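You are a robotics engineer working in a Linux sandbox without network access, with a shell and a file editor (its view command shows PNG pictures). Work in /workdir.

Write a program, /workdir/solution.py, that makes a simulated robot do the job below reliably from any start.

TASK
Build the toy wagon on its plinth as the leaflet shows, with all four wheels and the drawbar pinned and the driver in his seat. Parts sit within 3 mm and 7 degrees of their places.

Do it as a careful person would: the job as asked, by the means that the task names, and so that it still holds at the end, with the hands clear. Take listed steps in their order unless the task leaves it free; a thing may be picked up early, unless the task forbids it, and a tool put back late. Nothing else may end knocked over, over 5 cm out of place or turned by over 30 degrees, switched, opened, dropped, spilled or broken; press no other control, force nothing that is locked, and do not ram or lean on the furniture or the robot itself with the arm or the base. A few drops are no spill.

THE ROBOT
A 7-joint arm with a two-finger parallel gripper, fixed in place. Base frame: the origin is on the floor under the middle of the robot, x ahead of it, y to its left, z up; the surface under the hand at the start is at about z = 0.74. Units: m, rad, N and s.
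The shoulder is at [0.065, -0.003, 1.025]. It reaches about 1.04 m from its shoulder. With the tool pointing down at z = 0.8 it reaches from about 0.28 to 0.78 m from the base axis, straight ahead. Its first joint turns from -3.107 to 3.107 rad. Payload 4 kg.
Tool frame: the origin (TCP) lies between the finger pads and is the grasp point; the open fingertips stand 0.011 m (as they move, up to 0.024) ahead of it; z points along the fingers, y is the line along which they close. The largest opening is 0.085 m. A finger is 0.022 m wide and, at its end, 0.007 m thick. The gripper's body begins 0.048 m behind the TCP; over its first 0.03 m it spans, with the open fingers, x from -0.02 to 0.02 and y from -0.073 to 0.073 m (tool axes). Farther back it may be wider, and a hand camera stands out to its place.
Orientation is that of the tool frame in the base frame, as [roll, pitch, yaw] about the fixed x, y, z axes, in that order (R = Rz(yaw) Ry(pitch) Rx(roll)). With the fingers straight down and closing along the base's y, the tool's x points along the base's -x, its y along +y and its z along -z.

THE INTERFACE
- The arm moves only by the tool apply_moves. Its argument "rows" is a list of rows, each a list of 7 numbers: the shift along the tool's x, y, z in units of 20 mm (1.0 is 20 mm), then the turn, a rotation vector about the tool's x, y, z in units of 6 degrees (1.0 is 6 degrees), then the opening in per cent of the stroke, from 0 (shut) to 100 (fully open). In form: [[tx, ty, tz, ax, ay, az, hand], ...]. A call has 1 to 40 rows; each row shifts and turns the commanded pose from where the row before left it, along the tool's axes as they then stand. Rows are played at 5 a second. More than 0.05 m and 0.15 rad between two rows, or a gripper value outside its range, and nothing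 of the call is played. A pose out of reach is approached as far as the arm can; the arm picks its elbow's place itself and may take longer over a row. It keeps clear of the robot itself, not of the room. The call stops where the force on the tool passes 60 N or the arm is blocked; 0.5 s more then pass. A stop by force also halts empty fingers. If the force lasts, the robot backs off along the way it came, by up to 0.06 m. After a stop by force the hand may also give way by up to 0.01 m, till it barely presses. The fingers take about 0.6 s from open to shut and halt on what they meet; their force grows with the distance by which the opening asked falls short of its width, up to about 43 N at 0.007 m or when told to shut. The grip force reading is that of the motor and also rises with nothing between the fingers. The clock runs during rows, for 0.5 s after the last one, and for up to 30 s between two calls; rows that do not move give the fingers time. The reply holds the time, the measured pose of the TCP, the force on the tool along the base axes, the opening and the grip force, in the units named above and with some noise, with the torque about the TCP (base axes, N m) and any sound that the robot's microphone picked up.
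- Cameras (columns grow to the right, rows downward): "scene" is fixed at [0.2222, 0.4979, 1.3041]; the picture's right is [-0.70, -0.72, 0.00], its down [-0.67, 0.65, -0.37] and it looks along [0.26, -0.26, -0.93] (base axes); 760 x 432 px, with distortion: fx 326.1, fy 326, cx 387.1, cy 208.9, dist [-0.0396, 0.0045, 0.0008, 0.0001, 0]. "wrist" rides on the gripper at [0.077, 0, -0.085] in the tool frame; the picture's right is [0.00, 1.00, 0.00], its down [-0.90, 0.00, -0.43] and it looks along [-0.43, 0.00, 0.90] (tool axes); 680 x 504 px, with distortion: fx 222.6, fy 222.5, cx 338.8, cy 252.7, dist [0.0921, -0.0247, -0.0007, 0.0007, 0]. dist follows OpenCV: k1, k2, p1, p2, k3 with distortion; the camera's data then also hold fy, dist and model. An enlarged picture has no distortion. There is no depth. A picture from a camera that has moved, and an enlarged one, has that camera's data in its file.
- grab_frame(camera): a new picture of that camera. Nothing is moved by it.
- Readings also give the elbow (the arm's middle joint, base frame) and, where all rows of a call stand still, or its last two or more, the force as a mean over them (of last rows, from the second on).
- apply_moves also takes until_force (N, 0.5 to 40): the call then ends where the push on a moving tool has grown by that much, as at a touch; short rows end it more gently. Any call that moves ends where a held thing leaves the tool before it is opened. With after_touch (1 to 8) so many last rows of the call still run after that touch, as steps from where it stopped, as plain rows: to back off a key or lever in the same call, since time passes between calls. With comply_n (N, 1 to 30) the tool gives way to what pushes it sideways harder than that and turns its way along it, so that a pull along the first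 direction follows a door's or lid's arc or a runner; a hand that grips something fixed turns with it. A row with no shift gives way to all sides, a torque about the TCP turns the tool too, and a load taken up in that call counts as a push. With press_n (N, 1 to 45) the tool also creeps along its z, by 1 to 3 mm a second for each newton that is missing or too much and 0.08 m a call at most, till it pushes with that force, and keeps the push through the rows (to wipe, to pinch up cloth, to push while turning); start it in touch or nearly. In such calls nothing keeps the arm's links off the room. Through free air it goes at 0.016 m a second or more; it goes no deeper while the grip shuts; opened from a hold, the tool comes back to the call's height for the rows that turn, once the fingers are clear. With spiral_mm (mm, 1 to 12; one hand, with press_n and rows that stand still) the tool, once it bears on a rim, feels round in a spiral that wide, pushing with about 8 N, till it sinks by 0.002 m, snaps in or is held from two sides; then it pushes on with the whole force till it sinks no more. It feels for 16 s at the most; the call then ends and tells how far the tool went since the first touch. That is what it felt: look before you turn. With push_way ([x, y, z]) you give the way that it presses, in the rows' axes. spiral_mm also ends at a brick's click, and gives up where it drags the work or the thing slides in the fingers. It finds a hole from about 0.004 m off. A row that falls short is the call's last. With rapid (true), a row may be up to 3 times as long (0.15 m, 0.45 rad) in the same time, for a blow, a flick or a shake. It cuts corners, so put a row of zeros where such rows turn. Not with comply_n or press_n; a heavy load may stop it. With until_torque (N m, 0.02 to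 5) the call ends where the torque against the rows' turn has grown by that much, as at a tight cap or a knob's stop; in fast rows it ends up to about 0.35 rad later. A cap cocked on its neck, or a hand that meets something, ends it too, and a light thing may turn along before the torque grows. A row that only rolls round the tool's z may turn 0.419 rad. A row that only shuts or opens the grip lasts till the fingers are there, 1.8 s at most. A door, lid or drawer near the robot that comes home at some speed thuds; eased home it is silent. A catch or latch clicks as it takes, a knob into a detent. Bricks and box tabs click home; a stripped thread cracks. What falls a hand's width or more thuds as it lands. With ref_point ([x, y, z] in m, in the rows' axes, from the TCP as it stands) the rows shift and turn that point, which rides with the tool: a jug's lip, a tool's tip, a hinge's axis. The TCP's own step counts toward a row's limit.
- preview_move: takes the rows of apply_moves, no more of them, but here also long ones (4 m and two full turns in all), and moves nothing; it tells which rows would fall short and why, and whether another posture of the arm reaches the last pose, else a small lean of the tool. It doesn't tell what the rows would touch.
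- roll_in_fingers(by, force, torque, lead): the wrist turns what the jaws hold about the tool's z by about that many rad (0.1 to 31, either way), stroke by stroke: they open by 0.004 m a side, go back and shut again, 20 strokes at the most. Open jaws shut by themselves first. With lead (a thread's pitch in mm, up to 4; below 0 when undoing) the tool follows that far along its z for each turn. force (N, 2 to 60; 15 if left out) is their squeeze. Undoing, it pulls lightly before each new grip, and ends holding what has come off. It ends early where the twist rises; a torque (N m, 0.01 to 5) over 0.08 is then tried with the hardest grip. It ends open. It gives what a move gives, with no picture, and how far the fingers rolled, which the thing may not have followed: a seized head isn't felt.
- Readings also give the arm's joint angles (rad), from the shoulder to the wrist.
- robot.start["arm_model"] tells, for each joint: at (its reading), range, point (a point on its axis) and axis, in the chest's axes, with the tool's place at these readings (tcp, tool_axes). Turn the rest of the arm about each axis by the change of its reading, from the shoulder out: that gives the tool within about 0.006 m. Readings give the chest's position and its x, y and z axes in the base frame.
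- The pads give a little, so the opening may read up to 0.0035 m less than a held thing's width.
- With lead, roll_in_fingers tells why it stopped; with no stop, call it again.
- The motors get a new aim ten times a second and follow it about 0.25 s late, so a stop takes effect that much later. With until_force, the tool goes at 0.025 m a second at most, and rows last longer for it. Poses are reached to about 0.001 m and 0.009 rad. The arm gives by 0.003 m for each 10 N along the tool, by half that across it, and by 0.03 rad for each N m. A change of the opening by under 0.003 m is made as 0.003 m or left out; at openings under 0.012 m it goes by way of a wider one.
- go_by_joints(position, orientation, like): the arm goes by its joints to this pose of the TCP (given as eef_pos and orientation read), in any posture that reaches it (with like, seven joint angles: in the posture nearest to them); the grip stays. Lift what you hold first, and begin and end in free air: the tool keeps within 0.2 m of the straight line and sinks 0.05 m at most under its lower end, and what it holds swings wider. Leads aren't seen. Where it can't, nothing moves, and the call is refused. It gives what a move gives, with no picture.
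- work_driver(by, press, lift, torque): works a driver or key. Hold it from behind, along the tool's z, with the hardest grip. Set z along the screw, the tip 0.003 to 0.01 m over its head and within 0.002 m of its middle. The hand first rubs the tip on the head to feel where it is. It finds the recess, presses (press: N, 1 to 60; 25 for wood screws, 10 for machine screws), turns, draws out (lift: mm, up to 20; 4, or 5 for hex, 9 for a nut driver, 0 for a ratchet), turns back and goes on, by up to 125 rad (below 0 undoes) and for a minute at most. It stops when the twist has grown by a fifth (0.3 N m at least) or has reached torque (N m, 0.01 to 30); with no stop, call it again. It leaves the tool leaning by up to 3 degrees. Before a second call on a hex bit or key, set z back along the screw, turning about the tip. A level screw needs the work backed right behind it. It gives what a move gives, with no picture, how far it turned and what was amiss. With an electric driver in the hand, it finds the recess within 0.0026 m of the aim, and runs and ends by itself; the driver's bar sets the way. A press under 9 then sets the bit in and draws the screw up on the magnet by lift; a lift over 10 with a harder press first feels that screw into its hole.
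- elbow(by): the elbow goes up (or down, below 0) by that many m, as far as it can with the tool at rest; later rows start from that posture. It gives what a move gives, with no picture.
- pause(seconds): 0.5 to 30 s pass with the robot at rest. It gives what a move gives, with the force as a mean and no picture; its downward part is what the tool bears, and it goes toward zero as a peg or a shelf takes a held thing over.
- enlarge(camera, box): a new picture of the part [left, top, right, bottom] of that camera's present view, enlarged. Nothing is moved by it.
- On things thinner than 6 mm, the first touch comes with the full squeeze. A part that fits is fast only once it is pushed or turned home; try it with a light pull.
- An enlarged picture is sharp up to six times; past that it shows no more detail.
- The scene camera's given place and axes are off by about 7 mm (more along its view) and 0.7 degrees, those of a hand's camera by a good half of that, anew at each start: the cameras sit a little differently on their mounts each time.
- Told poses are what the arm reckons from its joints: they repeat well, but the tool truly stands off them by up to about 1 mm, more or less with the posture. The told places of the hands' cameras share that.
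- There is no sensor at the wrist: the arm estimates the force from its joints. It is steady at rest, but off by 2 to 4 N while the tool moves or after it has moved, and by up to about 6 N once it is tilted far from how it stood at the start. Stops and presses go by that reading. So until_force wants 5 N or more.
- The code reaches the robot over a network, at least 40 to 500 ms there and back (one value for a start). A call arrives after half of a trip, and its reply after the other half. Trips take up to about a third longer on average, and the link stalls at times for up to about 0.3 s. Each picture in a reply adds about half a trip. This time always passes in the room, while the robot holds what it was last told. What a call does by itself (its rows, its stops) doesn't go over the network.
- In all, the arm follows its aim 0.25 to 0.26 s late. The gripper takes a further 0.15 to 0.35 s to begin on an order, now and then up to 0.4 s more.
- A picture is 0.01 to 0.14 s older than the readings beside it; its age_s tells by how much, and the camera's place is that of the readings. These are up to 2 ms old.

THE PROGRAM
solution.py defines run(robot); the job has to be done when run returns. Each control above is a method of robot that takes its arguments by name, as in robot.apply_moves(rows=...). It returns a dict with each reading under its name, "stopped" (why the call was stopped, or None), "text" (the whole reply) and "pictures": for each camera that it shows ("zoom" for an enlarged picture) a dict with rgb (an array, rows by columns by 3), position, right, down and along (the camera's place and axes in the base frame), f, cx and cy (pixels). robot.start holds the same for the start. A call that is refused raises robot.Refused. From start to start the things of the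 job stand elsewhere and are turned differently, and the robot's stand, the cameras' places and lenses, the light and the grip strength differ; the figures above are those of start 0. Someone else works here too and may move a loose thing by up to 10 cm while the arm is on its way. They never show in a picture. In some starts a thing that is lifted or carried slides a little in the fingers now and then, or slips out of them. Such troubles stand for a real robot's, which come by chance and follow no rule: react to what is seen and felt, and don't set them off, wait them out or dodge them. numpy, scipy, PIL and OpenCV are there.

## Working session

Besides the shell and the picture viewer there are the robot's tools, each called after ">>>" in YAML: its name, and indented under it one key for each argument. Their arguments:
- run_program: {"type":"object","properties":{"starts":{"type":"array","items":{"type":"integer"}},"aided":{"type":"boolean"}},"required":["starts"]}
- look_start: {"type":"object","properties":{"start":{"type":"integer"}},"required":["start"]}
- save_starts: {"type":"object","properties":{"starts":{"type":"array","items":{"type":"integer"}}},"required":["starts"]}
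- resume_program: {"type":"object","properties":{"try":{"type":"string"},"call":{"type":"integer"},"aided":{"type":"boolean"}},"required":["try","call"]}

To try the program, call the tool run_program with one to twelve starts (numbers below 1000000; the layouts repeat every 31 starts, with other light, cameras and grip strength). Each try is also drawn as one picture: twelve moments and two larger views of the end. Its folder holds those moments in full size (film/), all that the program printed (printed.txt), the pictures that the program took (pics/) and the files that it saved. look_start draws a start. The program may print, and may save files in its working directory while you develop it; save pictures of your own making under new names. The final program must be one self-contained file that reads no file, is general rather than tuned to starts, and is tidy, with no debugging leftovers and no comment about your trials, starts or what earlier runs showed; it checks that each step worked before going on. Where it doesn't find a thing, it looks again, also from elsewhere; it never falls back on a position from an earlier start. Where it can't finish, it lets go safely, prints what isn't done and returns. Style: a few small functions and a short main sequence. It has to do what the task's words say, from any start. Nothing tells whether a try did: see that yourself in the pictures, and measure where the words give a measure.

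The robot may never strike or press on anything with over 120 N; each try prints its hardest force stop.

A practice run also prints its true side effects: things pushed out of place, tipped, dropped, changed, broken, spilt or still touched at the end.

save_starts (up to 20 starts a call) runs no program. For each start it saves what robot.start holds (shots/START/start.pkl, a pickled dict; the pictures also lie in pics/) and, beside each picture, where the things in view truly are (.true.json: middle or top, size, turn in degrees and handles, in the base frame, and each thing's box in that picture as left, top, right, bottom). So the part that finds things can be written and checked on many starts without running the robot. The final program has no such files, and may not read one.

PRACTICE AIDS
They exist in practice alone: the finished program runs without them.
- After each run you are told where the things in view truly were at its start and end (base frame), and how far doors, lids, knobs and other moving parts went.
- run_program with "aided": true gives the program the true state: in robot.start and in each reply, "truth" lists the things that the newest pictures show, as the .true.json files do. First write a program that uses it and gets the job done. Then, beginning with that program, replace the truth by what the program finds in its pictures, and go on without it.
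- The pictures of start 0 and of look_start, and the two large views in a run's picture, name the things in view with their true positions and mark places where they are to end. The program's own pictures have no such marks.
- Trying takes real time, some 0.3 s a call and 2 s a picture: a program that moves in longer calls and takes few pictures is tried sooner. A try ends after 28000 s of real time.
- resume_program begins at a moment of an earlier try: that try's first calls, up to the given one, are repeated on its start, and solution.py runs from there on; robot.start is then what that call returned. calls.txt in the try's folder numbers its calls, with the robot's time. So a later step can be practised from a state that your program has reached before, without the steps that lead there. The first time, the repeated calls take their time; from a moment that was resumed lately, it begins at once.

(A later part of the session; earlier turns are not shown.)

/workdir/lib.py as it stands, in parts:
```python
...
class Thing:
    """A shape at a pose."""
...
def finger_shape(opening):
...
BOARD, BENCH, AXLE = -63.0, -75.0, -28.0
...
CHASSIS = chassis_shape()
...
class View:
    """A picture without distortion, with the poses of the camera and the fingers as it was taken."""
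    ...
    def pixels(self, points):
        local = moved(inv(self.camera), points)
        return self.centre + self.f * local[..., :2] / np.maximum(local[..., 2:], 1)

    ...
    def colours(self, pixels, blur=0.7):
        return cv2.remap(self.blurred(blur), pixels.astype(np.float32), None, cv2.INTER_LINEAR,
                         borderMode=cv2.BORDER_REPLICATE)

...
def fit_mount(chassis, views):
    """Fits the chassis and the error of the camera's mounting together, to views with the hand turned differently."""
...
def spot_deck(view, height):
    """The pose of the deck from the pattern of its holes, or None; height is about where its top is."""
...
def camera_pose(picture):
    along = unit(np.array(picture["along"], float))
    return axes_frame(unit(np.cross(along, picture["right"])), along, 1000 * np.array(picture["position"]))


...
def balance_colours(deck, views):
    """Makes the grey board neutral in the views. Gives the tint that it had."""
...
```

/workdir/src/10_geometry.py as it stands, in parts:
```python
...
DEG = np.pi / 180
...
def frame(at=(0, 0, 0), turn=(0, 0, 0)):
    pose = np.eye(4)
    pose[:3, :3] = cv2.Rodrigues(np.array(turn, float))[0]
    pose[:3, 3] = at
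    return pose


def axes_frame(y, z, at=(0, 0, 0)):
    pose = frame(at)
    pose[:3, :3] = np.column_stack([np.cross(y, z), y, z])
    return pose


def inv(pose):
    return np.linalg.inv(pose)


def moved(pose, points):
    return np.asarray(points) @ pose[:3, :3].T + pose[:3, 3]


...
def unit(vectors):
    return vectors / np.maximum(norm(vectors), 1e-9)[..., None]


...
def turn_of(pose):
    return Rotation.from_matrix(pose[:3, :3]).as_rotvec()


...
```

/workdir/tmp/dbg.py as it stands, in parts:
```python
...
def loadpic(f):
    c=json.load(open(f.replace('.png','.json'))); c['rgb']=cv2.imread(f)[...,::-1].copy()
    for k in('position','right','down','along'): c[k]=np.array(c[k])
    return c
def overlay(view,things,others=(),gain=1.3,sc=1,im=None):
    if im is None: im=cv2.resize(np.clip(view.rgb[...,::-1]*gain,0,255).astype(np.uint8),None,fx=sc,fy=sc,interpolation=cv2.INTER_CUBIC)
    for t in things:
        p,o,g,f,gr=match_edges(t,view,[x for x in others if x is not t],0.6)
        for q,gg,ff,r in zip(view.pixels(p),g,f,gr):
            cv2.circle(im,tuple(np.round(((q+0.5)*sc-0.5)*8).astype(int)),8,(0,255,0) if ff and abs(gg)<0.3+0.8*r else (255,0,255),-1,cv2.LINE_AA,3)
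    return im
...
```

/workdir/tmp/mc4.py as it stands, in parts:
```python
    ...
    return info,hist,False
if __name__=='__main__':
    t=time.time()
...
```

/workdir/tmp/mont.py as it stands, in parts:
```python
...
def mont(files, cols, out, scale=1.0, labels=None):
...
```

>>> run_program:
  starts: [3101,3103,3104,3106,3107,3109,3111,3112,3113,3116,3127,3130]

```text
start 3101: the program ran to its end; ended at 1582 s after 687 calls; force stops 0; side effects: none; picture: runs/043_start3101/film.png
truly, at the start (base frame, m): wooden linchpin middle [0.242, 0.702, 0.759], turned -56.0 degrees; wooden linchpin middle [0.216, 0.535, 0.759], turned 121.0 degrees; wooden linchpin middle [0.344, 0.377, 0.759], turned 142.0 degrees; wooden linchpin middle [0.593, 0.26, 0.759], turned 20.0 degrees; wooden linchpin middle [0.643, 0.353, 0.759], turned 35.0 degrees; wagon wheel middle [0.233, 0.588, 0.783], turned 49.0 degrees; wagon wheel middle [0.291, 0.656, 0.783], turned 49.0 degrees; wagon wheel middle [0.528, 0.333, 0.783], turned 49.0 degrees; wagon wheel middle [0.586, 0.401, 0.783], turned 49.0 degrees; turned stake middle [0.126, 0.695, 0.789], turned -41.0 degrees; turned stake middle [0.156, 0.729, 0.789], turned -41.0 degrees; turned stake middle [0.16, 0.665, 0.789], turned -41.0 degrees; turned stake middle [0.19, 0.699, 0.789], turned -41.0 degrees; side rail middle [0.51, 0.443, 0.757], turned -163.0 degrees; side rail middle [0.682, 0.206, 0.757], turned -35.0 degrees; drawbar middle [0.039, 0.739, 0.757], turned 176.0 degrees
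truly, at the end (base frame, m): wooden linchpin middle [0.357, 0.433, 0.812], turned 44.0 degrees; wooden linchpin middle [0.432, 0.403, 0.79], turned 82.0 degrees; wooden linchpin middle [0.315, 0.503, 0.79], turned 83.0 degrees; wooden linchpin middle [0.395, 0.597, 0.79], turned -76.0 degrees; wooden linchpin middle [0.513, 0.497, 0.79], turned -75.0 degrees; wagon wheel middle [0.328, 0.492, 0.787], turned -130.0 degrees; wagon wheel middle [0.408, 0.586, 0.787], turned 50.0 degrees; wagon wheel middle [0.419, 0.414, 0.787], turned 49.0 degrees; wagon wheel middle [0.5, 0.508, 0.787], turned 49.0 degrees; turned stake middle [0.387, 0.512, 0.837], turned -101.0 degrees; turned stake middle [0.43, 0.476, 0.837], turned -101.0 degrees; turned stake middle [0.488, 0.544, 0.837], turned 170.0 degrees; turned stake middle [0.446, 0.58, 0.837], turned -26.0 degrees; side rail middle [0.416, 0.547, 0.864], turned 139.0 degrees; side rail middle [0.46, 0.51, 0.864], turned -41.0 degrees; drawbar middle [0.331, 0.403, 0.792], turned -41.0 degrees
The wagon is built.

start 3103: the program ran to its end; ended at 1557 s after 716 calls; force stops 0; side effects: none; picture: runs/043_start3103/film.png
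truly, at the start (base frame, m): wooden linchpin middle [0.271, 0.577, 0.759], turned -2.0 degrees; wooden linchpin middle [0.358, 0.492, 0.759], turned -129.0 degrees; wooden linchpin middle [0.484, 0.265, 0.759], turned -104.0 degrees; wooden linchpin middle [0.469, 0.17, 0.759], turned -111.0 degrees; wooden linchpin middle [0.863, 0.152, 0.757], turned 119.0 degrees; wagon wheel middle [0.449, 0.448, 0.783], turned 38.0 degrees; wagon wheel middle [0.519, 0.504, 0.783], turned 38.0 degrees; wagon wheel middle [0.69, 0.142, 0.783], turned 38.0 degrees; wagon wheel middle [0.761, 0.198, 0.783], turned 38.0 degrees; turned stake middle [0.365, 0.573, 0.789], turned -52.0 degrees; turned stake middle [0.4, 0.601, 0.789], turned -52.0 degrees; turned stake middle [0.392, 0.538, 0.789], turned -52.0 degrees; turned stake middle [0.428, 0.565, 0.789], turned -52.0 degrees; side rail middle [0.625, -0.024, 0.757], turned 45.0 degrees; side rail middle [0.833, 0.06, 0.757], turned 109.0 degrees; drawbar middle [0.579, 0.436, 0.757], turned -32.0 degrees
truly, at the end (base frame, m): wooden linchpin middle [0.706, 0.304, 0.79], turned 19.0 degrees; wooden linchpin middle [0.541, 0.272, 0.812], turned -118.0 degrees; wooden linchpin middle [0.61, 0.426, 0.79], turned 95.0 degrees; wooden linchpin middle [0.513, 0.349, 0.79], turned -108.0 degrees; wooden linchpin middle [0.609, 0.227, 0.79], turned 118.0 degrees; wagon wheel middle [0.523, 0.336, 0.787], turned -142.0 degrees; wagon wheel middle [0.621, 0.412, 0.787], turned 38.0 degrees; wagon wheel middle [0.598, 0.241, 0.787], turned 38.0 degrees; wagon wheel middle [0.696, 0.318, 0.787], turned 38.0 degrees; turned stake middle [0.586, 0.343, 0.837], turned -97.0 degrees; turned stake middle [0.621, 0.299, 0.837],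 turned -51.0 degrees; turned stake middle [0.692, 0.355, 0.837], turned -172.0 degrees; turned stake middle [0.657, 0.399, 0.837], turned -140.0 degrees; side rail middle [0.622, 0.371, 0.864], turned -52.0 degrees; side rail middle [0.656, 0.327, 0.864], turned 128.0 degrees; drawbar middle [0.51, 0.247, 0.792], turned -52.0 degrees
Setback: the seat has slid too far in the fingers
The wagon is built.

start 3104: the program ran to its end; ended at 69 s after 40 calls; force stops 0; side effects: none; picture: runs/043_start3104/film.png
truly, at the start (base frame, m): wooden linchpin middle [0.269, 0.542, 0.759], turned 110.0 degrees; wooden linchpin middle [0.483, 0.595, 0.759], turned 71.0 degrees; wooden linchpin middle [0.169, 0.538, 0.759], turned 174.0 degrees; wooden linchpin middle [0.604, 0.342, 0.759], turned -51.0 degrees; wagon wheel middle [0.326, 0.559, 0.783], turned 41.0 degrees; wagon wheel middle [0.393, 0.618, 0.783], turned 41.0 degrees; wagon wheel middle [0.583, 0.266, 0.783], turned 41.0 degrees; wagon wheel middle [0.651, 0.325, 0.783], turned 41.0 degrees; turned stake middle [0.235, 0.679, 0.789], turned -49.0 degrees; turned stake middle [0.269, 0.709, 0.789], turned -49.0 degrees; turned stake middle [0.265, 0.645, 0.789], turned -49.0 degrees; turned stake middle [0.299, 0.675, 0.789], turned -49.0 degrees; side rail middle [0.666, 0.233, 0.757], turned -49.0 degrees; side rail middle [0.744, 0.179, 0.757], turned -169.0 degrees; drawbar middle [0.252, 0.454, 0.757], turned 47.0 degrees; wagon seat middle [0.367, 0.524, 0.773], turned 56.0 degrees
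truly, at the end (base frame, m): wooden linchpin middle [0.27, 0.54, 0.759], turned 110.0 degrees; wooden linchpin middle [0.606, 0.34, 0.759], turned -51.0 degrees; wagon wheel middle [0.326, 0.559, 0.783], turned 41.0 degrees; wagon wheel middle [0.393, 0.618, 0.783], turned 41.0 degrees; wagon wheel middle [0.583, 0.266, 0.783], turned 41.0 degrees; wagon wheel middle [0.651, 0.325, 0.783], turned 41.0 degrees; turned stake middle [0.235, 0.679, 0.789], turned -49.0 degrees; turned stake middle [0.269, 0.709, 0.789], turned -49.0 degrees; turned stake middle [0.265, 0.645, 0.789], turned -49.0 degrees; turned stake middle [0.299, 0.675, 0.789], turned -49.0 degrees; side rail middle [0.666, 0.233, 0.757], turned -49.0 degrees; side rail middle [0.744, 0.179, 0.757], turned -169.0 degrees; drawbar middle [0.252, 0.454, 0.757], turned 47.0 degrees; wagon seat middle [0.367, 0.524, 0.773], turned 56.0 degrees; toy driver middle [0.378, 0.296, 0.778], turned 20.0 degrees; wagon chassis middle [0.493, 0.446, 0.795], turned -49.0 degrees
Setback: the chassis does not fit the pictures
Setback: the chassis does not fit the pictures
Setback: the chassis does not fit the pictures
Not done: wheel, wheel, wheel, wheel, linchpin, linchpin, linchpin, linchpin, drawbar, linchpin, stake, stake, stake, stake, side rail, side rail, seat, driver

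start 3106: the program ran to its end; ended at 1549 s after 723 calls; force stops 0; side effects: none; picture: runs/043_start3106/film.png
truly, at the start (base frame, m): wooden linchpin middle [0.377, 0.465, 0.759], turned 30.0 degrees; wooden linchpin middle [0.338, 0.262, 0.759], turned -50.0 degrees; wooden linchpin middle [0.244, 0.314, 0.759], turned 156.0 degrees; wooden linchpin middle [0.503, 0.027, 0.759], turned 89.0 degrees; wooden linchpin middle [0.49, 0.06, 0.759], turned -115.0 degrees; wagon wheel middle [0.275, 0.442, 0.783], turned 43.0 degrees; wagon wheel middle [0.341, 0.503, 0.783], turned 43.0 degrees; wagon wheel middle [0.542, 0.157, 0.783], turned 43.0 degrees; wagon wheel middle [0.607, 0.218, 0.783], turned 43.0 degrees; turned stake middle [0.181, 0.559, 0.789], turned -47.0 degrees; turned stake middle [0.213, 0.589, 0.789], turned -47.0 degrees; turned stake middle [0.211, 0.526, 0.789], turned -47.0 degrees; turned stake middle [0.244, 0.557, 0.789], turned -47.0 degrees; side rail middle [0.685, 0.197, 0.757], turned 146.0 degrees; side rail middle [0.497, 0.2, 0.757], turned 126.0 degrees; drawbar middle [0.151, 0.616, 0.757], turned -32.0 degrees
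truly, at the end (base frame, m): wooden linchpin middle [0.453, 0.235, 0.79], turned 77.0 degrees; wooden linchpin middle [0.348, 0.349, 0.79], turned 53.0 degrees; wooden linchpin middle [0.439, 0.433, 0.79], turned -81.0 degrees; wooden linchpin middle [0.381, 0.275, 0.812], turned -43.0 degrees; wooden linchpin middle [0.544, 0.32, 0.79], turned 143.0 degrees; wagon wheel middle [0.36, 0.336, 0.787], turned -137.0 degrees; wagon wheel middle [0.451, 0.421, 0.787], turned 43.0 degrees; wagon wheel middle [0.441, 0.248, 0.787], turned -137.0 degrees; wagon wheel middle [0.532, 0.332, 0.787], turned -137.0 degrees; turned stake middle [0.459, 0.308, 0.837], turned -92.0 degrees; turned stake middle [0.421, 0.35, 0.837], turned -78.0 degrees; turned stake middle [0.525, 0.37, 0.837], turned -93.0 degrees; turned stake middle [0.487, 0.41, 0.837], turned -77.0 degrees; side rail middle [0.454, 0.38, 0.864], turned 133.0 degrees; side rail middle [0.492, 0.339, 0.864], turned -47.0 degrees; drawbar middle [0.353, 0.248, 0.792], turned -47.0 degrees
The wagon is built.

start 3107: the program ran to its end; ended at 1730 s after 703 calls; force stops 0; side effects: none; picture: runs/043_start3107/film.png
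truly, at the start (base frame, m): wooden linchpin middle [0.195, 0.726, 0.754], turned -116.0 degrees; wooden linchpin middle [0.361, 0.668, 0.759], turned 50.0 degrees; wooden linchpin middle [0.205, 0.65, 0.759], turned -74.0 degrees; wooden linchpin middle [0.774, 0.129, 0.759], turned -173.0 degrees; wooden linchpin middle [0.435, 0.325, 0.759], turned 121.0 degrees; wagon wheel middle [0.347, 0.532, 0.783], turned 41.0 degrees; wagon wheel middle [0.415, 0.591, 0.783], turned 41.0 degrees; wagon wheel middle [0.604, 0.238, 0.783], turned 41.0 degrees; wagon wheel middle [0.671, 0.297, 0.783], turned 41.0 degrees; turned stake middle [0.257, 0.652, 0.789], turned -49.0 degrees; turned stake middle [0.291, 0.682, 0.789], turned -49.0 degrees; turned stake middle [0.286, 0.618, 0.789], turned -49.0 degrees; turned stake middle [0.32, 0.648, 0.789], turned -49.0 degrees; side rail middle [0.565, 0.319, 0.757], turned 68.0 degrees; side rail middle [0.705, 0.057, 0.757], turned -75.0 degrees; drawbar middle [0.304, 0.409, 0.757], turned -83.0 degrees
truly, at the end (base frame, m): wooden linchpin middle [0.447, 0.361, 0.812], turned 150.0 degrees; wooden linchpin middle [0.611, 0.401, 0.79], turned -107.0 degrees; wooden linchpin middle [0.51, 0.518, 0.79], turned 54.0 degrees; wooden linchpin middle [0.518, 0.32, 0.79], turned -106.0 degrees; wooden linchpin middle [0.416, 0.437, 0.79], turned -84.0 degrees; wagon wheel middle [0.427, 0.424, 0.787], turned 41.0 degrees; wagon wheel middle [0.521, 0.505, 0.787], turned 41.0 degrees; wagon wheel middle [0.506, 0.333, 0.787], turned 41.0 degrees; wagon wheel middle [0.6, 0.414, 0.787], turned -139.0 degrees; turned stake middle [0.526, 0.393, 0.837], turned -4.0 degrees; turned stake middle [0.489, 0.435, 0.837], turned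 161.0 degrees; turned stake middle [0.594, 0.452, 0.837], turned -34.0 degrees; turned stake middle [0.557, 0.494, 0.837], turned -34.0 degrees; side rail middle [0.524, 0.464, 0.864], turned -49.0 degrees; side rail middle [0.56, 0.422, 0.864], turned -49.0 degrees; drawbar middle [0.417, 0.335, 0.792], turned -49.0 degrees
Setback: the chassis does not fit the pictures
Setback: the side rail has slipped out of the fingers
The wagon is built.

start 3109: the program ran to its end; ended at 1960 s after 900 calls; force stops 0; side effects: none; picture: runs/043_start3109/film.png
truly, at the start (base frame, m): wooden linchpin middle [0.328, -0.09, 0.759], turned -23.0 degrees; wooden linchpin middle [0.605, 0.244, 0.759], turned -63.0 degrees; wooden linchpin middle [0.33, 0.035, 0.759], turned -92.0 degrees; wooden linchpin middle [0.393, -0.296, 0.759], turned -155.0 degrees; wooden linchpin middle [0.291, -0.109, 0.759], turned 173.0 degrees; wagon wheel middle [0.468, 0.085, 0.783], turned 1.0 degrees; wagon wheel middle [0.558, 0.086, 0.783], turned 1.0 degrees; wagon wheel middle [0.473, -0.305, 0.783], turned 1.0 degrees; wagon wheel middle [0.563, -0.304, 0.783], turned 1.0 degrees; turned stake middle [0.477, 0.235, 0.789], turned -89.0 degrees; turned stake middle [0.522, 0.235, 0.789], turned -89.0 degrees; turned stake middle [0.478, 0.19, 0.789], turned -89.0 degrees; turned stake middle [0.523, 0.19, 0.789], turned -89.0 degrees; side rail middle [0.615, -0.225, 0.757], turned 40.0 degrees; side rail middle [0.491, -0.495, 0.757], turned 18.0 degrees; drawbar middle [0.374, 0.318, 0.757], turned -67.0 degrees
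truly, at the end (base frame, m): wooden linchpin middle [0.585, -0.186, 0.79], turned 169.0 degrees; wooden linchpin middle [0.459, -0.033, 0.79], turned -59.0 degrees; wooden linchpin middle [0.461, -0.188, 0.79], turned 101.0 degrees; wooden linchpin middle [0.434, -0.11, 0.812], turned -170.0 degrees; wooden linchpin middle [0.583, -0.031, 0.79], turned -146.0 degrees; wagon wheel middle [0.459, -0.049, 0.787], turned 1.0 degrees; wagon wheel middle [0.583, -0.048, 0.787], turned 1.0 degrees; wagon wheel middle [0.46, -0.17, 0.787], turned -179.0 degrees; wagon wheel middle [0.584, -0.169, 0.787], turned -179.0 degrees; turned stake middle [0.513, -0.082, 0.837], turned -89.0 degrees; turned stake middle [0.604, -0.136, 0.837], turned -100.0 degrees; turned stake middle [0.604, -0.081, 0.837], turned -90.0 degrees; turned stake middle [0.514, -0.138, 0.837], turned -101.0 degrees; side rail middle [0.559, -0.082, 0.864], turned 90.0 degrees; side rail middle [0.558, -0.136, 0.864], turned 91.0 degrees; drawbar middle [0.395, -0.111, 0.792], turned -89.0 degrees
Setback: things have moved at the linchpin
Setback: things have moved at the linchpin
Setback: things have moved at the linchpin
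Setback: the stake does not go in
The wagon is built.

start 3111: the program ran to its end; ended at 1742 s after 788 calls; force stops 0; side effects: none; picture: runs/043_start3111/film.png
truly, at the start (base frame, m): wooden linchpin middle [0.237, 0.631, 0.759], turned 101.0 degrees; wooden linchpin middle [0.119, 0.569, 0.759], turned -3.0 degrees; wooden linchpin middle [0.014, 0.435, 0.757], turned -116.0 degrees; wooden linchpin middle [0.324, 0.103, 0.759], turned 84.0 degrees; wooden linchpin middle [0.345, 0.067, 0.755], turned -45.0 degrees; wagon wheel middle [0.255, 0.428, 0.783], turned 43.0 degrees; wagon wheel middle [0.321, 0.489, 0.783], turned 43.0 degrees; wagon wheel middle [0.52, 0.141, 0.783], turned 43.0 degrees; wagon wheel middle [0.586, 0.202, 0.783], turned 43.0 degrees; turned stake middle [0.162, 0.546, 0.789], turned -47.0 degrees; turned stake middle [0.195, 0.576, 0.789], turned -47.0 degrees; turned stake middle [0.192, 0.513, 0.789], turned -47.0 degrees; turned stake middle [0.225, 0.543, 0.789], turned -47.0 degrees; side rail middle [0.554, -0.052, 0.757], turned 120.0 degrees; side rail middle [0.452, 0.202, 0.757], turned -39.0 degrees; drawbar middle [0.189, 0.266, 0.757], turned -124.0 degrees
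truly, at the end (base frame, m): wooden linchpin middle [0.327, 0.335, 0.79], turned 80.0 degrees; wooden linchpin middle [0.36, 0.26, 0.812], turned 45.0 degrees; wooden linchpin middle [0.419, 0.418, 0.79], turned -82.0 degrees; wooden linchpin middle [0.523, 0.304, 0.79], turned -103.0 degrees; wooden linchpin middle [0.431, 0.22, 0.79], turned -101.0 degrees; wagon wheel middle [0.338, 0.322, 0.787], turned 42.0 degrees; wagon wheel middle [0.43, 0.406, 0.787], turned 42.0 degrees; wagon wheel middle [0.42, 0.233, 0.787], turned 41.0 degrees; wagon wheel middle [0.511, 0.317, 0.787], turned 42.0 degrees; turned stake middle [0.438, 0.294, 0.837], turned 8.0 degrees; turned stake middle [0.401, 0.335, 0.837], turned -83.0 degrees; turned stake middle [0.505, 0.354, 0.837], turned -60.0 degrees; turned stake middle [0.466, 0.395, 0.837], turned -82.0 degrees; side rail middle [0.471, 0.324, 0.864], turned 132.0 degrees; side rail middle [0.433, 0.365, 0.864], turned 133.0 degrees; drawbar middle [0.33, 0.234, 0.792], turned -48.0 degrees
Setback: the chassis does not fit the pictures
Setback: the stake has left its place
Setback: things have moved at the side rail
The wagon is built.

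start 3112: the program ran to its end; ended at 1659 s after 707 calls; force stops 0; side effects: none; picture: runs/043_start3112/film.png
truly, at the start (base frame, m): wooden linchpin middle [0.199, 0.705, 0.759], turned 173.0 degrees; wooden linchpin middle [0.427, 0.345, 0.759], turned 165.0 degrees; wooden linchpin middle [0.453, 0.643, 0.759], turned -60.0 degrees; wooden linchpin middle [0.691, 0.248, 0.759], turned 51.0 degrees; wooden linchpin middle [0.363, 0.302, 0.759], turned -126.0 degrees; wagon wheel middle [0.328, 0.56, 0.783], turned 49.0 degrees; wagon wheel middle [0.387, 0.628, 0.783], turned 49.0 degrees; wagon wheel middle [0.62, 0.302, 0.783], turned 49.0 degrees; wagon wheel middle [0.68, 0.37, 0.783], turned 49.0 degrees; turned stake middle [0.222, 0.667, 0.789], turned -41.0 degrees; turned stake middle [0.252, 0.701, 0.789], turned -41.0 degrees; turned stake middle [0.256, 0.638, 0.789], turned -41.0 degrees; turned stake middle [0.286, 0.671, 0.789], turned -41.0 degrees; side rail middle [0.625, 0.097, 0.757], turned 61.0 degrees; side rail middle [0.803, 0.165, 0.757], turned 112.0 degrees; drawbar middle [0.591, 0.406, 0.757], turned 111.0 degrees
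truly, at the end (base frame, m): wooden linchpin middle [0.525, 0.372, 0.79], turned 38.0 degrees; wooden linchpin middle [0.409, 0.474, 0.79], turned -119.0 degrees; wooden linchpin middle [0.607, 0.466, 0.79], turned -174.0 degrees; wooden linchpin middle [0.45, 0.404, 0.812], turned -128.0 degrees; wooden linchpin middle [0.491, 0.567, 0.79], turned 179.0 degrees; wagon wheel middle [0.422, 0.463, 0.787], turned -131.0 degrees; wagon wheel middle [0.503, 0.556, 0.787], turned 49.0 degrees; wagon wheel middle [0.512, 0.384, 0.787], turned 49.0 degrees; wagon wheel middle [0.594, 0.477, 0.787], turned 49.0 degrees; turned stake middle [0.482, 0.483, 0.837], turned 124.0 degrees; turned stake middle [0.524, 0.446, 0.837], turned -176.0 degrees; turned stake middle [0.583, 0.513, 0.837], turned -131.0 degrees; turned stake middle [0.541, 0.55, 0.837], turned -86.0 degrees; side rail middle [0.511, 0.517, 0.864], turned 139.0 degrees; side rail middle [0.553, 0.479, 0.864], turned 139.0 degrees; drawbar middle [0.424, 0.375, 0.792], turned -41.0 degrees
Setback: the fingers have missed the linchpin
The wagon is built.

start 3113: the program ran to its end; ended at 1937 s after 753 calls; force stops 0; side effects: none; picture: runs/043_start3113/film.png
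truly, at the start (base frame, m): wooden linchpin middle [0.043, 0.473, 0.759], turned 157.0 degrees; wooden linchpin middle [0.237, 0.239, 0.759], turned -42.0 degrees; wooden linchpin middle [0.168, 0.69, 0.759], turned 44.0 degrees; wooden linchpin middle [0.257, 0.2, 0.759], turned -42.0 degrees; wooden linchpin middle [0.61, 0.053, 0.759], turned 92.0 degrees; wagon wheel middle [0.261, 0.464, 0.783], turned 41.0 degrees; wagon wheel middle [0.329, 0.524, 0.783], turned 41.0 degrees; wagon wheel middle [0.518, 0.17, 0.783], turned 41.0 degrees; wagon wheel middle [0.586, 0.23, 0.783], turned 41.0 degrees; turned stake middle [0.171, 0.585, 0.789], turned -49.0 degrees; turned stake middle [0.205, 0.614, 0.789], turned -49.0 degrees; turned stake middle [0.201, 0.551, 0.789], turned -49.0 degrees; turned stake middle [0.235, 0.58, 0.789], turned -49.0 degrees; side rail middle [0.585, 0.296, 0.757], turned -49.0 degrees; side rail middle [0.568, -0.031, 0.757], turned 79.0 degrees; drawbar middle [0.308, 0.414, 0.757], turned 130.0 degrees
truly, at the end (base frame, m): wooden linchpin middle [0.424, 0.45, 0.79], turned -97.0 degrees; wooden linchpin middle [0.33, 0.369, 0.79], turned -105.0 degrees; wooden linchpin middle [0.525, 0.334, 0.79], turned 100.0 degrees; wooden linchpin middle [0.362, 0.293, 0.812], turned 38.0 degrees; wooden linchpin middle [0.432, 0.252, 0.79], turned -123.0 degrees; wagon wheel middle [0.341, 0.356, 0.787], turned -139.0 degrees; wagon wheel middle [0.435, 0.438, 0.787], turned 41.0 degrees; wagon wheel middle [0.42, 0.265, 0.787], turned -139.0 degrees; wagon wheel middle [0.514, 0.346, 0.787], turned -139.0 degrees; turned stake middle [0.403, 0.367, 0.837], turned -49.0 degrees; turned stake middle [0.508, 0.384, 0.837], turned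 -49.0 degrees; turned stake middle [0.412, 0.435, 0.786], turned -94.0 degrees; turned stake middle [0.44, 0.325, 0.837], turned -83.0 degrees; side rail middle [0.585, 0.296, 0.757], turned -49.0 degrees; side rail middle [0.568, -0.031, 0.757], turned 79.0 degrees; drawbar middle [0.332, 0.267, 0.792], turned -49.0 degrees
Setback: the stake has slipped out of the fingers
Setback: the stake has left its place
Setback: no way is found to take the stake
Setback: no way is found to take the stake
Setback: no way is found to take the stake
Setback: no way is found to take the stake
Setback: no way is found to take the stake
Setback: no way is found to take the stake
Setback: no way is found to take the stake
Not done: stake, side rail, side rail, seat, driver

start 3116: the program ran to its end; ended at 1560 s after 666 calls; force stops 0; side effects: none; picture: runs/043_start3116/film.png
truly, at the start (base frame, m): wooden linchpin middle [0.164, 0.575, 0.759], turned -82.0 degrees; wooden linchpin middle [0.173, 0.555, 0.757], turned -52.0 degrees; wooden linchpin middle [0.562, 0.148, 0.759], turned -180.0 degrees; wagon wheel middle [0.388, 0.493, 0.783], turned 49.0 degrees; wagon wheel middle [0.447, 0.561, 0.783], turned 49.0 degrees; wagon wheel middle [0.684, 0.239, 0.783], turned 49.0 degrees; wagon wheel middle [0.742, 0.307, 0.783], turned 49.0 degrees; turned stake middle [0.282, 0.599, 0.789], turned -41.0 degrees; turned stake middle [0.311, 0.633, 0.789], turned -41.0 degrees; turned stake middle [0.316, 0.57, 0.789], turned -41.0 degrees; turned stake middle [0.345, 0.604, 0.789], turned -41.0 degrees; side rail middle [0.904, 0.165, 0.757], turned 169.0 degrees; side rail middle [0.76, 0.196, 0.757], turned -97.0 degrees; drawbar middle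 [0.494, 0.26, 0.757], turned -149.0 degrees; wagon seat middle [0.656, 0.293, 0.773], turned 96.0 degrees; toy driver middle [0.401, 0.319, 0.778], turned -168.0 degrees
truly, at the end (base frame, m): wooden linchpin middle [0.551, 0.502, 0.79], turned -75.0 degrees; wooden linchpin middle [0.669, 0.401, 0.79], turned 166.0 degrees; wooden linchpin middle [0.513, 0.338, 0.812], turned 53.0 degrees; wooden linchpin middle [0.47, 0.408, 0.79], turned -95.0 degrees; wooden linchpin middle [0.588, 0.307, 0.79], turned 107.0 degrees; wagon wheel middle [0.484, 0.397, 0.787], turned 49.0 degrees; wagon wheel middle [0.564, 0.491, 0.787], turned 49.0 degrees; wagon wheel middle [0.656, 0.413, 0.787], turned 50.0 degrees; wagon wheel middle [0.575, 0.318, 0.787], turned -131.0 degrees; turned stake middle [0.543, 0.417, 0.837], turned -85.0 degrees; turned stake middle [0.585, 0.38, 0.837], turned -41.0 degrees; turned stake middle [0.644, 0.448, 0.837], turned 170.0 degrees; turned stake middle [0.602, 0.485, 0.837], turned -131.0 degrees; side rail middle [0.615, 0.414, 0.864], turned 139.0 degrees; side rail middle [0.572, 0.451, 0.864], turned -41.0 degrees; drawbar middle [0.488, 0.308, 0.792], turned -39.0 degrees
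The wagon is built.

start 3127: the program ran to its end; ended at 1772 s after 709 calls; force stops 0; side effects: none; picture: runs/043_start3127/film.png
truly, at the start (base frame, m): wooden linchpin middle [0.303, 0.616, 0.759], turned 141.0 degrees; wooden linchpin middle [0.427, 0.209, 0.759], turned -94.0 degrees; wooden linchpin middle [0.213, 0.448, 0.759], turned 87.0 degrees; wooden linchpin middle [0.751, 0.157, 0.759], turned -115.0 degrees; wooden linchpin middle [0.706, 0.071, 0.759], turned 38.0 degrees; wagon wheel middle [0.426, 0.448, 0.783], turned 43.0 degrees; wagon wheel middle [0.492, 0.508, 0.783], turned 43.0 degrees; wagon wheel middle [0.689, 0.16, 0.783], turned 43.0 degrees; wagon wheel middle [0.755, 0.221, 0.783], turned 43.0 degrees; turned stake middle [0.332, 0.566, 0.789], turned -47.0 degrees; turned stake middle [0.366, 0.596, 0.789], turned -47.0 degrees; turned stake middle [0.363, 0.532, 0.789], turned -47.0 degrees; turned stake middle [0.396, 0.563, 0.789], turned -47.0 degrees; side rail middle [0.716, 0.31, 0.757], turned 179.0 degrees; side rail middle [0.806, 0.043, 0.757], turned -167.0 degrees; drawbar middle [0.447, 0.328, 0.757], turned -179.0 degrees
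truly, at the end (base frame, m): wooden linchpin middle [0.531, 0.279, 0.812], turned -89.0 degrees; wooden linchpin middle [0.602, 0.24, 0.79], turned 121.0 degrees; wooden linchpin middle [0.589, 0.438, 0.79], turned -105.0 degrees; wooden linchpin middle [0.693, 0.323, 0.79], turned -112.0 degrees; wooden linchpin middle [0.498, 0.354, 0.79], turned 9.0 degrees; wagon wheel middle [0.509, 0.341, 0.787], turned 42.0 degrees; wagon wheel middle [0.601, 0.425, 0.787], turned 43.0 degrees; wagon wheel middle [0.682, 0.336, 0.787], turned 42.0 degrees; wagon wheel middle [0.591, 0.252, 0.787], turned -138.0 degrees; turned stake middle [0.609, 0.312, 0.837], turned -79.0 degrees; turned stake middle [0.571, 0.354, 0.837], turned -93.0 degrees; turned stake middle [0.675, 0.373, 0.837], turned 176.0 degrees; turned stake middle [0.637, 0.415, 0.837], turned -152.0 degrees; side rail middle [0.604, 0.385, 0.864], turned 132.0 degrees; side rail middle [0.642, 0.343, 0.864], turned -48.0 degrees; drawbar middle [0.502, 0.253, 0.792], turned -48.0 degrees
Setback: things have moved at the linchpin
The wagon is built.

start 3130: the program ran to its end; ended at 2215 s after 935 calls; force stops 0; side effects: none; picture: runs/043_start3130/film.png
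truly, at the start (base frame, m): wooden linchpin middle [0.233, 0.707, 0.759], turned -166.0 degrees; wooden linchpin middle [0.432, 0.525, 0.759], turned -68.0 degrees; wooden linchpin middle [0.362, 0.32, 0.759], turned -171.0 degrees; wooden linchpin middle [0.434, 0.27, 0.759], turned -22.0 degrees; wagon wheel middle [0.356, 0.529, 0.783], turned 48.0 degrees; wagon wheel middle [0.416, 0.596, 0.783], turned 48.0 degrees; wagon wheel middle [0.647, 0.27, 0.783], turned 48.0 degrees; wagon wheel middle [0.707, 0.337, 0.783], turned 48.0 degrees; turned stake middle [0.251, 0.637, 0.789], turned -42.0 degrees; turned stake middle [0.281, 0.67, 0.789], turned -42.0 degrees; turned stake middle [0.285, 0.607, 0.789], turned -42.0 degrees; turned stake middle [0.315, 0.64, 0.789], turned -42.0 degrees; side rail middle [0.66, 0.428, 0.757], turned -96.0 degrees; side rail middle [0.665, 0.232, 0.757], turned 140.0 degrees; drawbar middle [0.284, 0.399, 0.757], turned -119.0 degrees; wagon seat middle [0.854, 0.212, 0.773], turned 3.0 degrees
truly, at the end (base frame, m): wooden linchpin middle [0.553, 0.34, 0.79], turned -98.0 degrees; wooden linchpin middle [0.442, 0.383, 0.757], turned -127.0 degrees; wooden linchpin middle [0.437, 0.442, 0.79], turned 104.0 degrees; wooden linchpin middle [0.518, 0.535, 0.79], turned 104.0 degrees; wooden linchpin middle [0.635, 0.433, 0.79], turned -148.0 degrees; wagon wheel middle [0.45, 0.43, 0.787], turned 49.0 degrees; wagon wheel middle [0.531, 0.524, 0.787], turned 49.0 degrees; wagon wheel middle [0.622, 0.444, 0.787], turned 49.0 degrees; wagon wheel middle [0.54, 0.351, 0.787], turned -131.0 degrees; turned stake middle [0.252, 0.637, 0.789], turned -42.0 degrees; turned stake middle [0.281, 0.67, 0.789], turned -42.0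 degrees; turned stake middle [0.285, 0.607, 0.789], turned -42.0 degrees; turned stake middle [0.315, 0.641, 0.789], turned -42.0 degrees; side rail middle [0.781, 0.125, 0.757], turned -72.0 degrees; side rail middle [0.665, 0.233, 0.757], turned 140.0 degrees; drawbar middle [0.345, 0.378, 0.757], turned -102.0 degrees
Setback: the linchpin has slid too far in the fingers
Setback: the linchpin has slipped out of the fingers
Setback: things have moved at the linchpin
Setback: the linchpin has slipped out of the fingers
Setback: no way is found to take the linchpin
Setback: the drawbar has slipped out of the fingers
Setback: no way is found to take the linchpin
Setback: no way is found to take the linchpin
Setback: no way is found to take the linchpin
Setback: no way is found to take the linchpin
Setback: no way is found to take the linchpin
Not done: drawbar, linchpin, stake, stake, stake, stake, side rail, side rail, seat, driver
```

```bash
cd /workdir
ls runs/043_start3104/pics | head -40 | tr '\n' ' '; cat tmp/mont.py; cd tmp; python3 - <<'E'
from dbg import *
F=sorted(glob.glob('/workdir/runs/043_start3104/pics/*_zoom.png'))
mont([cv2.imread(f) for f in F[:6]],3,'/workdir/tmp/a.png',0.7,[f[-12:] for f in F[:6]])
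E
```

```text
000_scene.json 000_scene.png 000_wrist.json 000_wrist.png 001_zoom.json 001_zoom.png 003_zoom.json 003_zoom.png 010_zoom.json 010_zoom.png 013_zoom.json 013_zoom.png 015_zoom.json 015_zoom.png 018_zoom.json 018_zoom.png 021_zoom.json 021_zoom.png 028_zoom.json 028_zoom.png 031_zoom.json 031_zoom.png 033_zoom.json 033_zoom.png 036_zoom.json 036_zoom.png 039_zoom.json 039_zoom.png 046_zoom.json 046_zoom.png 049_zoom.json 049_zoom.png 051_zoom.json 051_zoom.png import cv2, numpy as np, sys
def mont(files, cols, out, scale=1.0, labels=None):
    ims=[cv2.imread(f) if isinstance(f,str) else f for f in files]
    ims=[cv2.resize(i,None,fx=scale,fy=scale,interpolation=cv2.INTER_AREA if scale<1 else cv2.INTER_CUBIC) for i in ims]
    h=max(i.shape[0] for i in ims); w=max(i.shape[1] for i in ims)
    rows=(len(ims)+cols-1)//cols
    M=np.zeros((rows*h,cols*w,3),np.uint8)
    for k,i in enumerate(ims):
        r,c=divmod(k,cols)
        M[r*h:r*h+i.shape[0],c*w:c*w+i.shape[1]]=i
        if labels: cv2.putText(M,str(labels[k]),(c*w+3,r*h+16),0,0.55,(0,255,255),2)
    cv2.imwrite(out,M)
```

View /workdir/tmp/a.png

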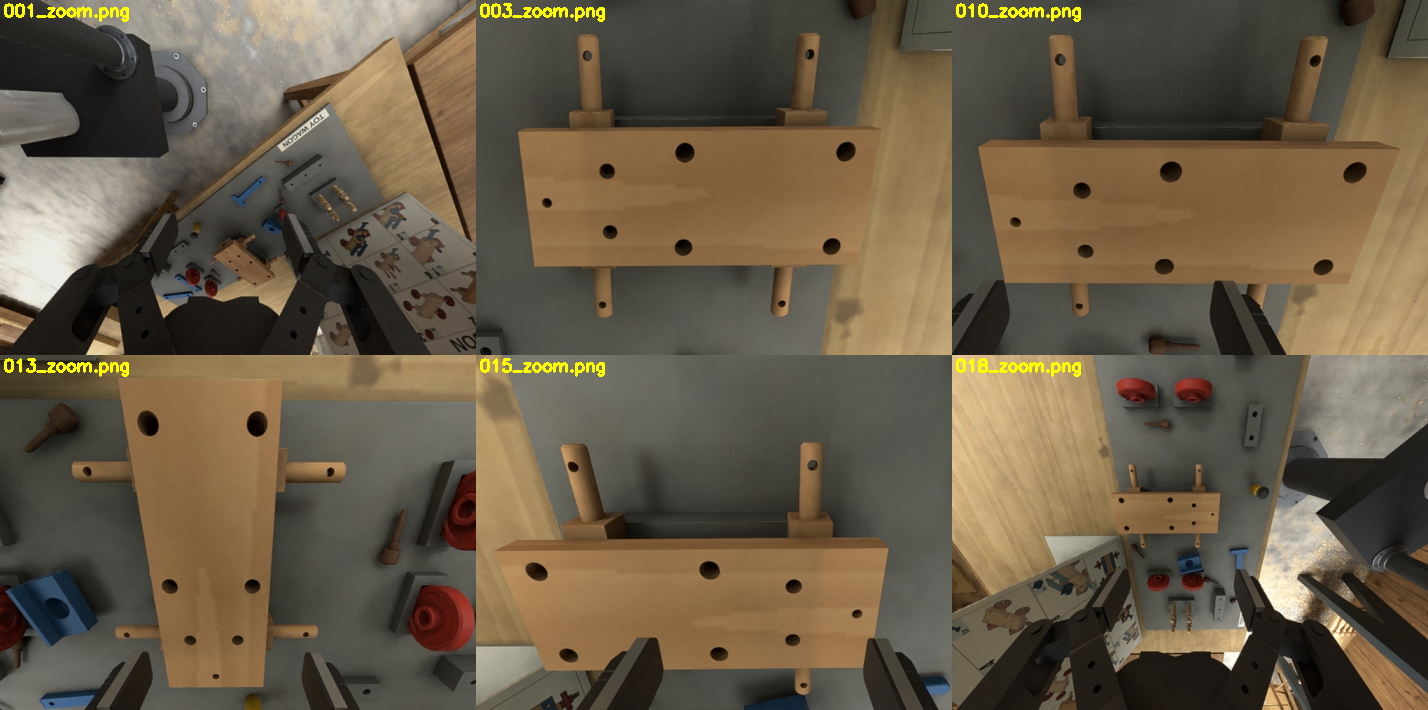

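```bash
cd /workdir/tmp && cat > mw.py <<'E'
from dbg import *
# mw.py run [k] : replay of measure_wagon from the pictures of a try
def first_views(run,k=0):
    F=sorted(glob.glob(f'/workdir/runs/{run}/pics/*_zoom.png'),key=lambda f:int(f.split('/')[-1].split('_')[0]))
    mount=frame((77,0,-85))@axes_frame(unit(np.array([-0.9,0,-0.43])),unit(np.array([-0.43,0,0.9])))
    P=[loadpic(f) for f in F[:25]]
    i=[i for i,p in enumerate(P[:-3]) if all(q['position'][2]<0.975 for q in P[i+1:i+4]) and p['position'][2]>1.05][k]
    V=[View(p,camera_pose(p),Thing(finger_shape(85),camera_pose(p)@inv(mount)),np.ones(3)) for p in P[i:i+4]]
    return V
def replay(run,k=0):
    V=first_views(run,k); deck=spot_deck(V[0],815); z=deck[2,3]; deck[2,3]=815
    white=balance_colours(deck,V); ch=Thing(CHASSIS,deck); err,score=fit_mount(ch,V)
    return V,ch,white,err,score,z
if __name__=='__main__':
  for run in sys.argv[1:]:
    V,ch,white,err,score,z=replay(run)
    pts=moved(ch.pose,[(x,y,0) for x in range(10,70,5) for y in range(-30,30,5)])
    c=np.median(np.hstack([v.colours(v.pixels(pts)[None]) for v in V])[0],axis=0); L=np.log(c+5)
    pts=moved(ch.pose,[(x,y,BOARD) for x in range(-40,40,5) for y in (-100,-80,80,100)]); b=np.median(V[0].colours(V[0].pixels(pts)[None])[0],axis=0)
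    print(run,round(score,2),'z',round(z,1),'white',white,'deck',c.round(),'w %.2f r %.2f'%(L[0]-L[2],L[0]-2*L[1]+L[2]),'board',b[1].round(),err[:3,3].round(1),(turn_of(err)/DEG).round(1))
  mont([overlay(v,[ch]) for v in V],2,'/workdir/tmp/a.png',0.85)
E
OMP_NUM_THREADS=1 python3 mw.py $(cd ../runs; ls -d 041* 043* | grep -v 3104) 043_start3104
```

```text
041_start0 0.97 z 818.3 white [1.05 1.03 0.92] deck [178. 141. 104.] w 0.52 r -0.07 board 88.0 [-0.6 -1.3  2.5] [ 0.1 -0.  -0. ]
041_start10 0.96 z 817.3 white [1.05 1.02 0.93] deck [197. 156. 117.] w 0.51 r -0.05 board 115.0 [ 0.2 -1.6  1.9] [-0.2 -0.1 -0.1]
041_start18 0.9 z 817.7 white [1.09 1.03 0.88] deck [214. 173. 133.] w 0.46 r -0.04 board 110.0 [-1.9  4.6  6.1] [-0.4 -0.5 -0.4]
041_start2 0.95 z 814.3 white [1.03 1.02 0.95] deck [200. 159. 122.] w 0.48 r -0.03 board 109.0 [0.1 7.3 3.1] [-0.2  0.1  0.2]
041_start20 0.96 z 812.4 white [1.07 1.02 0.91] deck [160. 126.  92.] w 0.53 r -0.07 board 82.0 [ 0.   2.3 -1.4] [-0.3  0.   0. ]
041_start21 0.97 z 826.4 white [1.09 1.03 0.89] deck [190. 150. 111.] w 0.51 r -0.06 board 98.0 [-1.7 -1.7 11.1] [ 0.1 -0.2  0.1]
041_start26 0.95 z 813.4 white [1.03 1.03 0.94] deck [192. 151. 111.] w 0.53 r -0.06 board 102.0 [ 1.6 -3.5 -4.1] [ 0.5 -0.4 -0.3]
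041_start28 0.96 z 821.9 white [1.14 1.03 0.83] deck [111.  85.  62.] w 0.54 r -0.04 board 55.0 [2.2 0.8 7.3] [ 0.4  0.1 -0.2]
041_start29 0.97 z 816.6 white [1.03 1.04 0.93] deck [198. 149. 111.] w 0.56 r -0.01 board 86.0 [0.1 1.3 2.4] [-0.3 -0.1 -0.1]
041_start5 0.98 z 816.7 white [1.06 1.03 0.91] deck [199. 156. 116.] w 0.52 r -0.05 board 105.0 [-1.  -0.4  2.5] [-0.2  0.   0.1]
041_start8 0.96 z 817.5 white [1.09 1.02 0.89] deck [209. 170. 130.] w 0.46 r -0.05 board 108.0 [3.3 1.7 3.8] [-0.2 -0.   0.5]
043_start3101 0.95 z 809.8 white [1.07 1.05 0.88] deck [144. 112.  81.] w 0.55 r -0.06 board 76.0 [ 3.6 -3.8 -7.5] [0.1 0.3 0.4]
043_start3103 0.96 z 824.6 white [1.07 1.04 0.9 ] deck [156. 121.  91.] w 0.52 r -0.03 board 92.0 [ 0.  -1.1  9.6] [ 0.2  0.2 -0.1]
043_start3106 0.95 z 813.3 white [1.09 1.01 0.89] deck [151. 118.  87.] w 0.52 r -0.06 board 85.0 [ 2.   1.7 -0.9] [-0.3 -0.1 -0.1]
043_start3107 0.55 z 821.1 white [1.12 1.03 0.85] deck [186. 149. 112.] w 0.49 r -0.06 board 100.0 [ 0.5 -4.9  5. ] [-0.7 -0.1 -0.1]
043_start3109 0.94 z 822.5 white [1.09 1.02 0.89] deck [226. 182. 142.] w 0.45 r -0.03 board 142.0 [4.6 1.4 9.5] [-0.4 -0.1  0.6]
043_start3111 0.55 z 822.8 white [1.13 1.01 0.86] deck [197. 158. 118.] w 0.49 r -0.06 board 102.0 [-2.5 -2.3  8.8] [-0.6  0.2  0. ]
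043_start3112 0.97 z 819.4 white [1.05 1.03 0.92] deck [85. 64. 46.] w 0.56 r -0.03 board 35.0 [-1.5  2.5  6.1] [-0.1 -0.1 -0.3]
043_start3113 0.97 z 812.2 white [1.02 1.03 0.95] deck [202. 158. 118.] w 0.52 r -0.04 board 106.0 [ 0.9  4.2 -0.9] [-0.4 -0.2 -0.2]
043_start3116 0.97 z 815.1 white [1.04 1.03 0.93] deck [136. 102.  74.] w 0.59 r -0.04 board 69.0 [1.3 3.5 1.7] [-0.   0.  -0.1]
043_start3127 0.96 z 817.0 white [1.08 1.03 0.89] deck [135. 103.  76.] w 0.54 r -0.03 board 82.0 [ 0.8 -2.   0.3] [0.1 0.1 0.1]
043_start3130 0.95 z 816.3 white [1.05 1.03 0.92] deck [161. 126.  94.] w 0.51 r -0.04 board 96.0 [ 1.4 -0.9  1.3] [-0.5 -0.1  0. ]
043_start3104 0.55 z 811.1 white [1.04 1.04 0.92] deck [132. 100.  73.] w 0.57 r -0.04 board 66.0 [ 0.9 -0.9 -5.3] [ 0.3 -0.1 -0.1]
```

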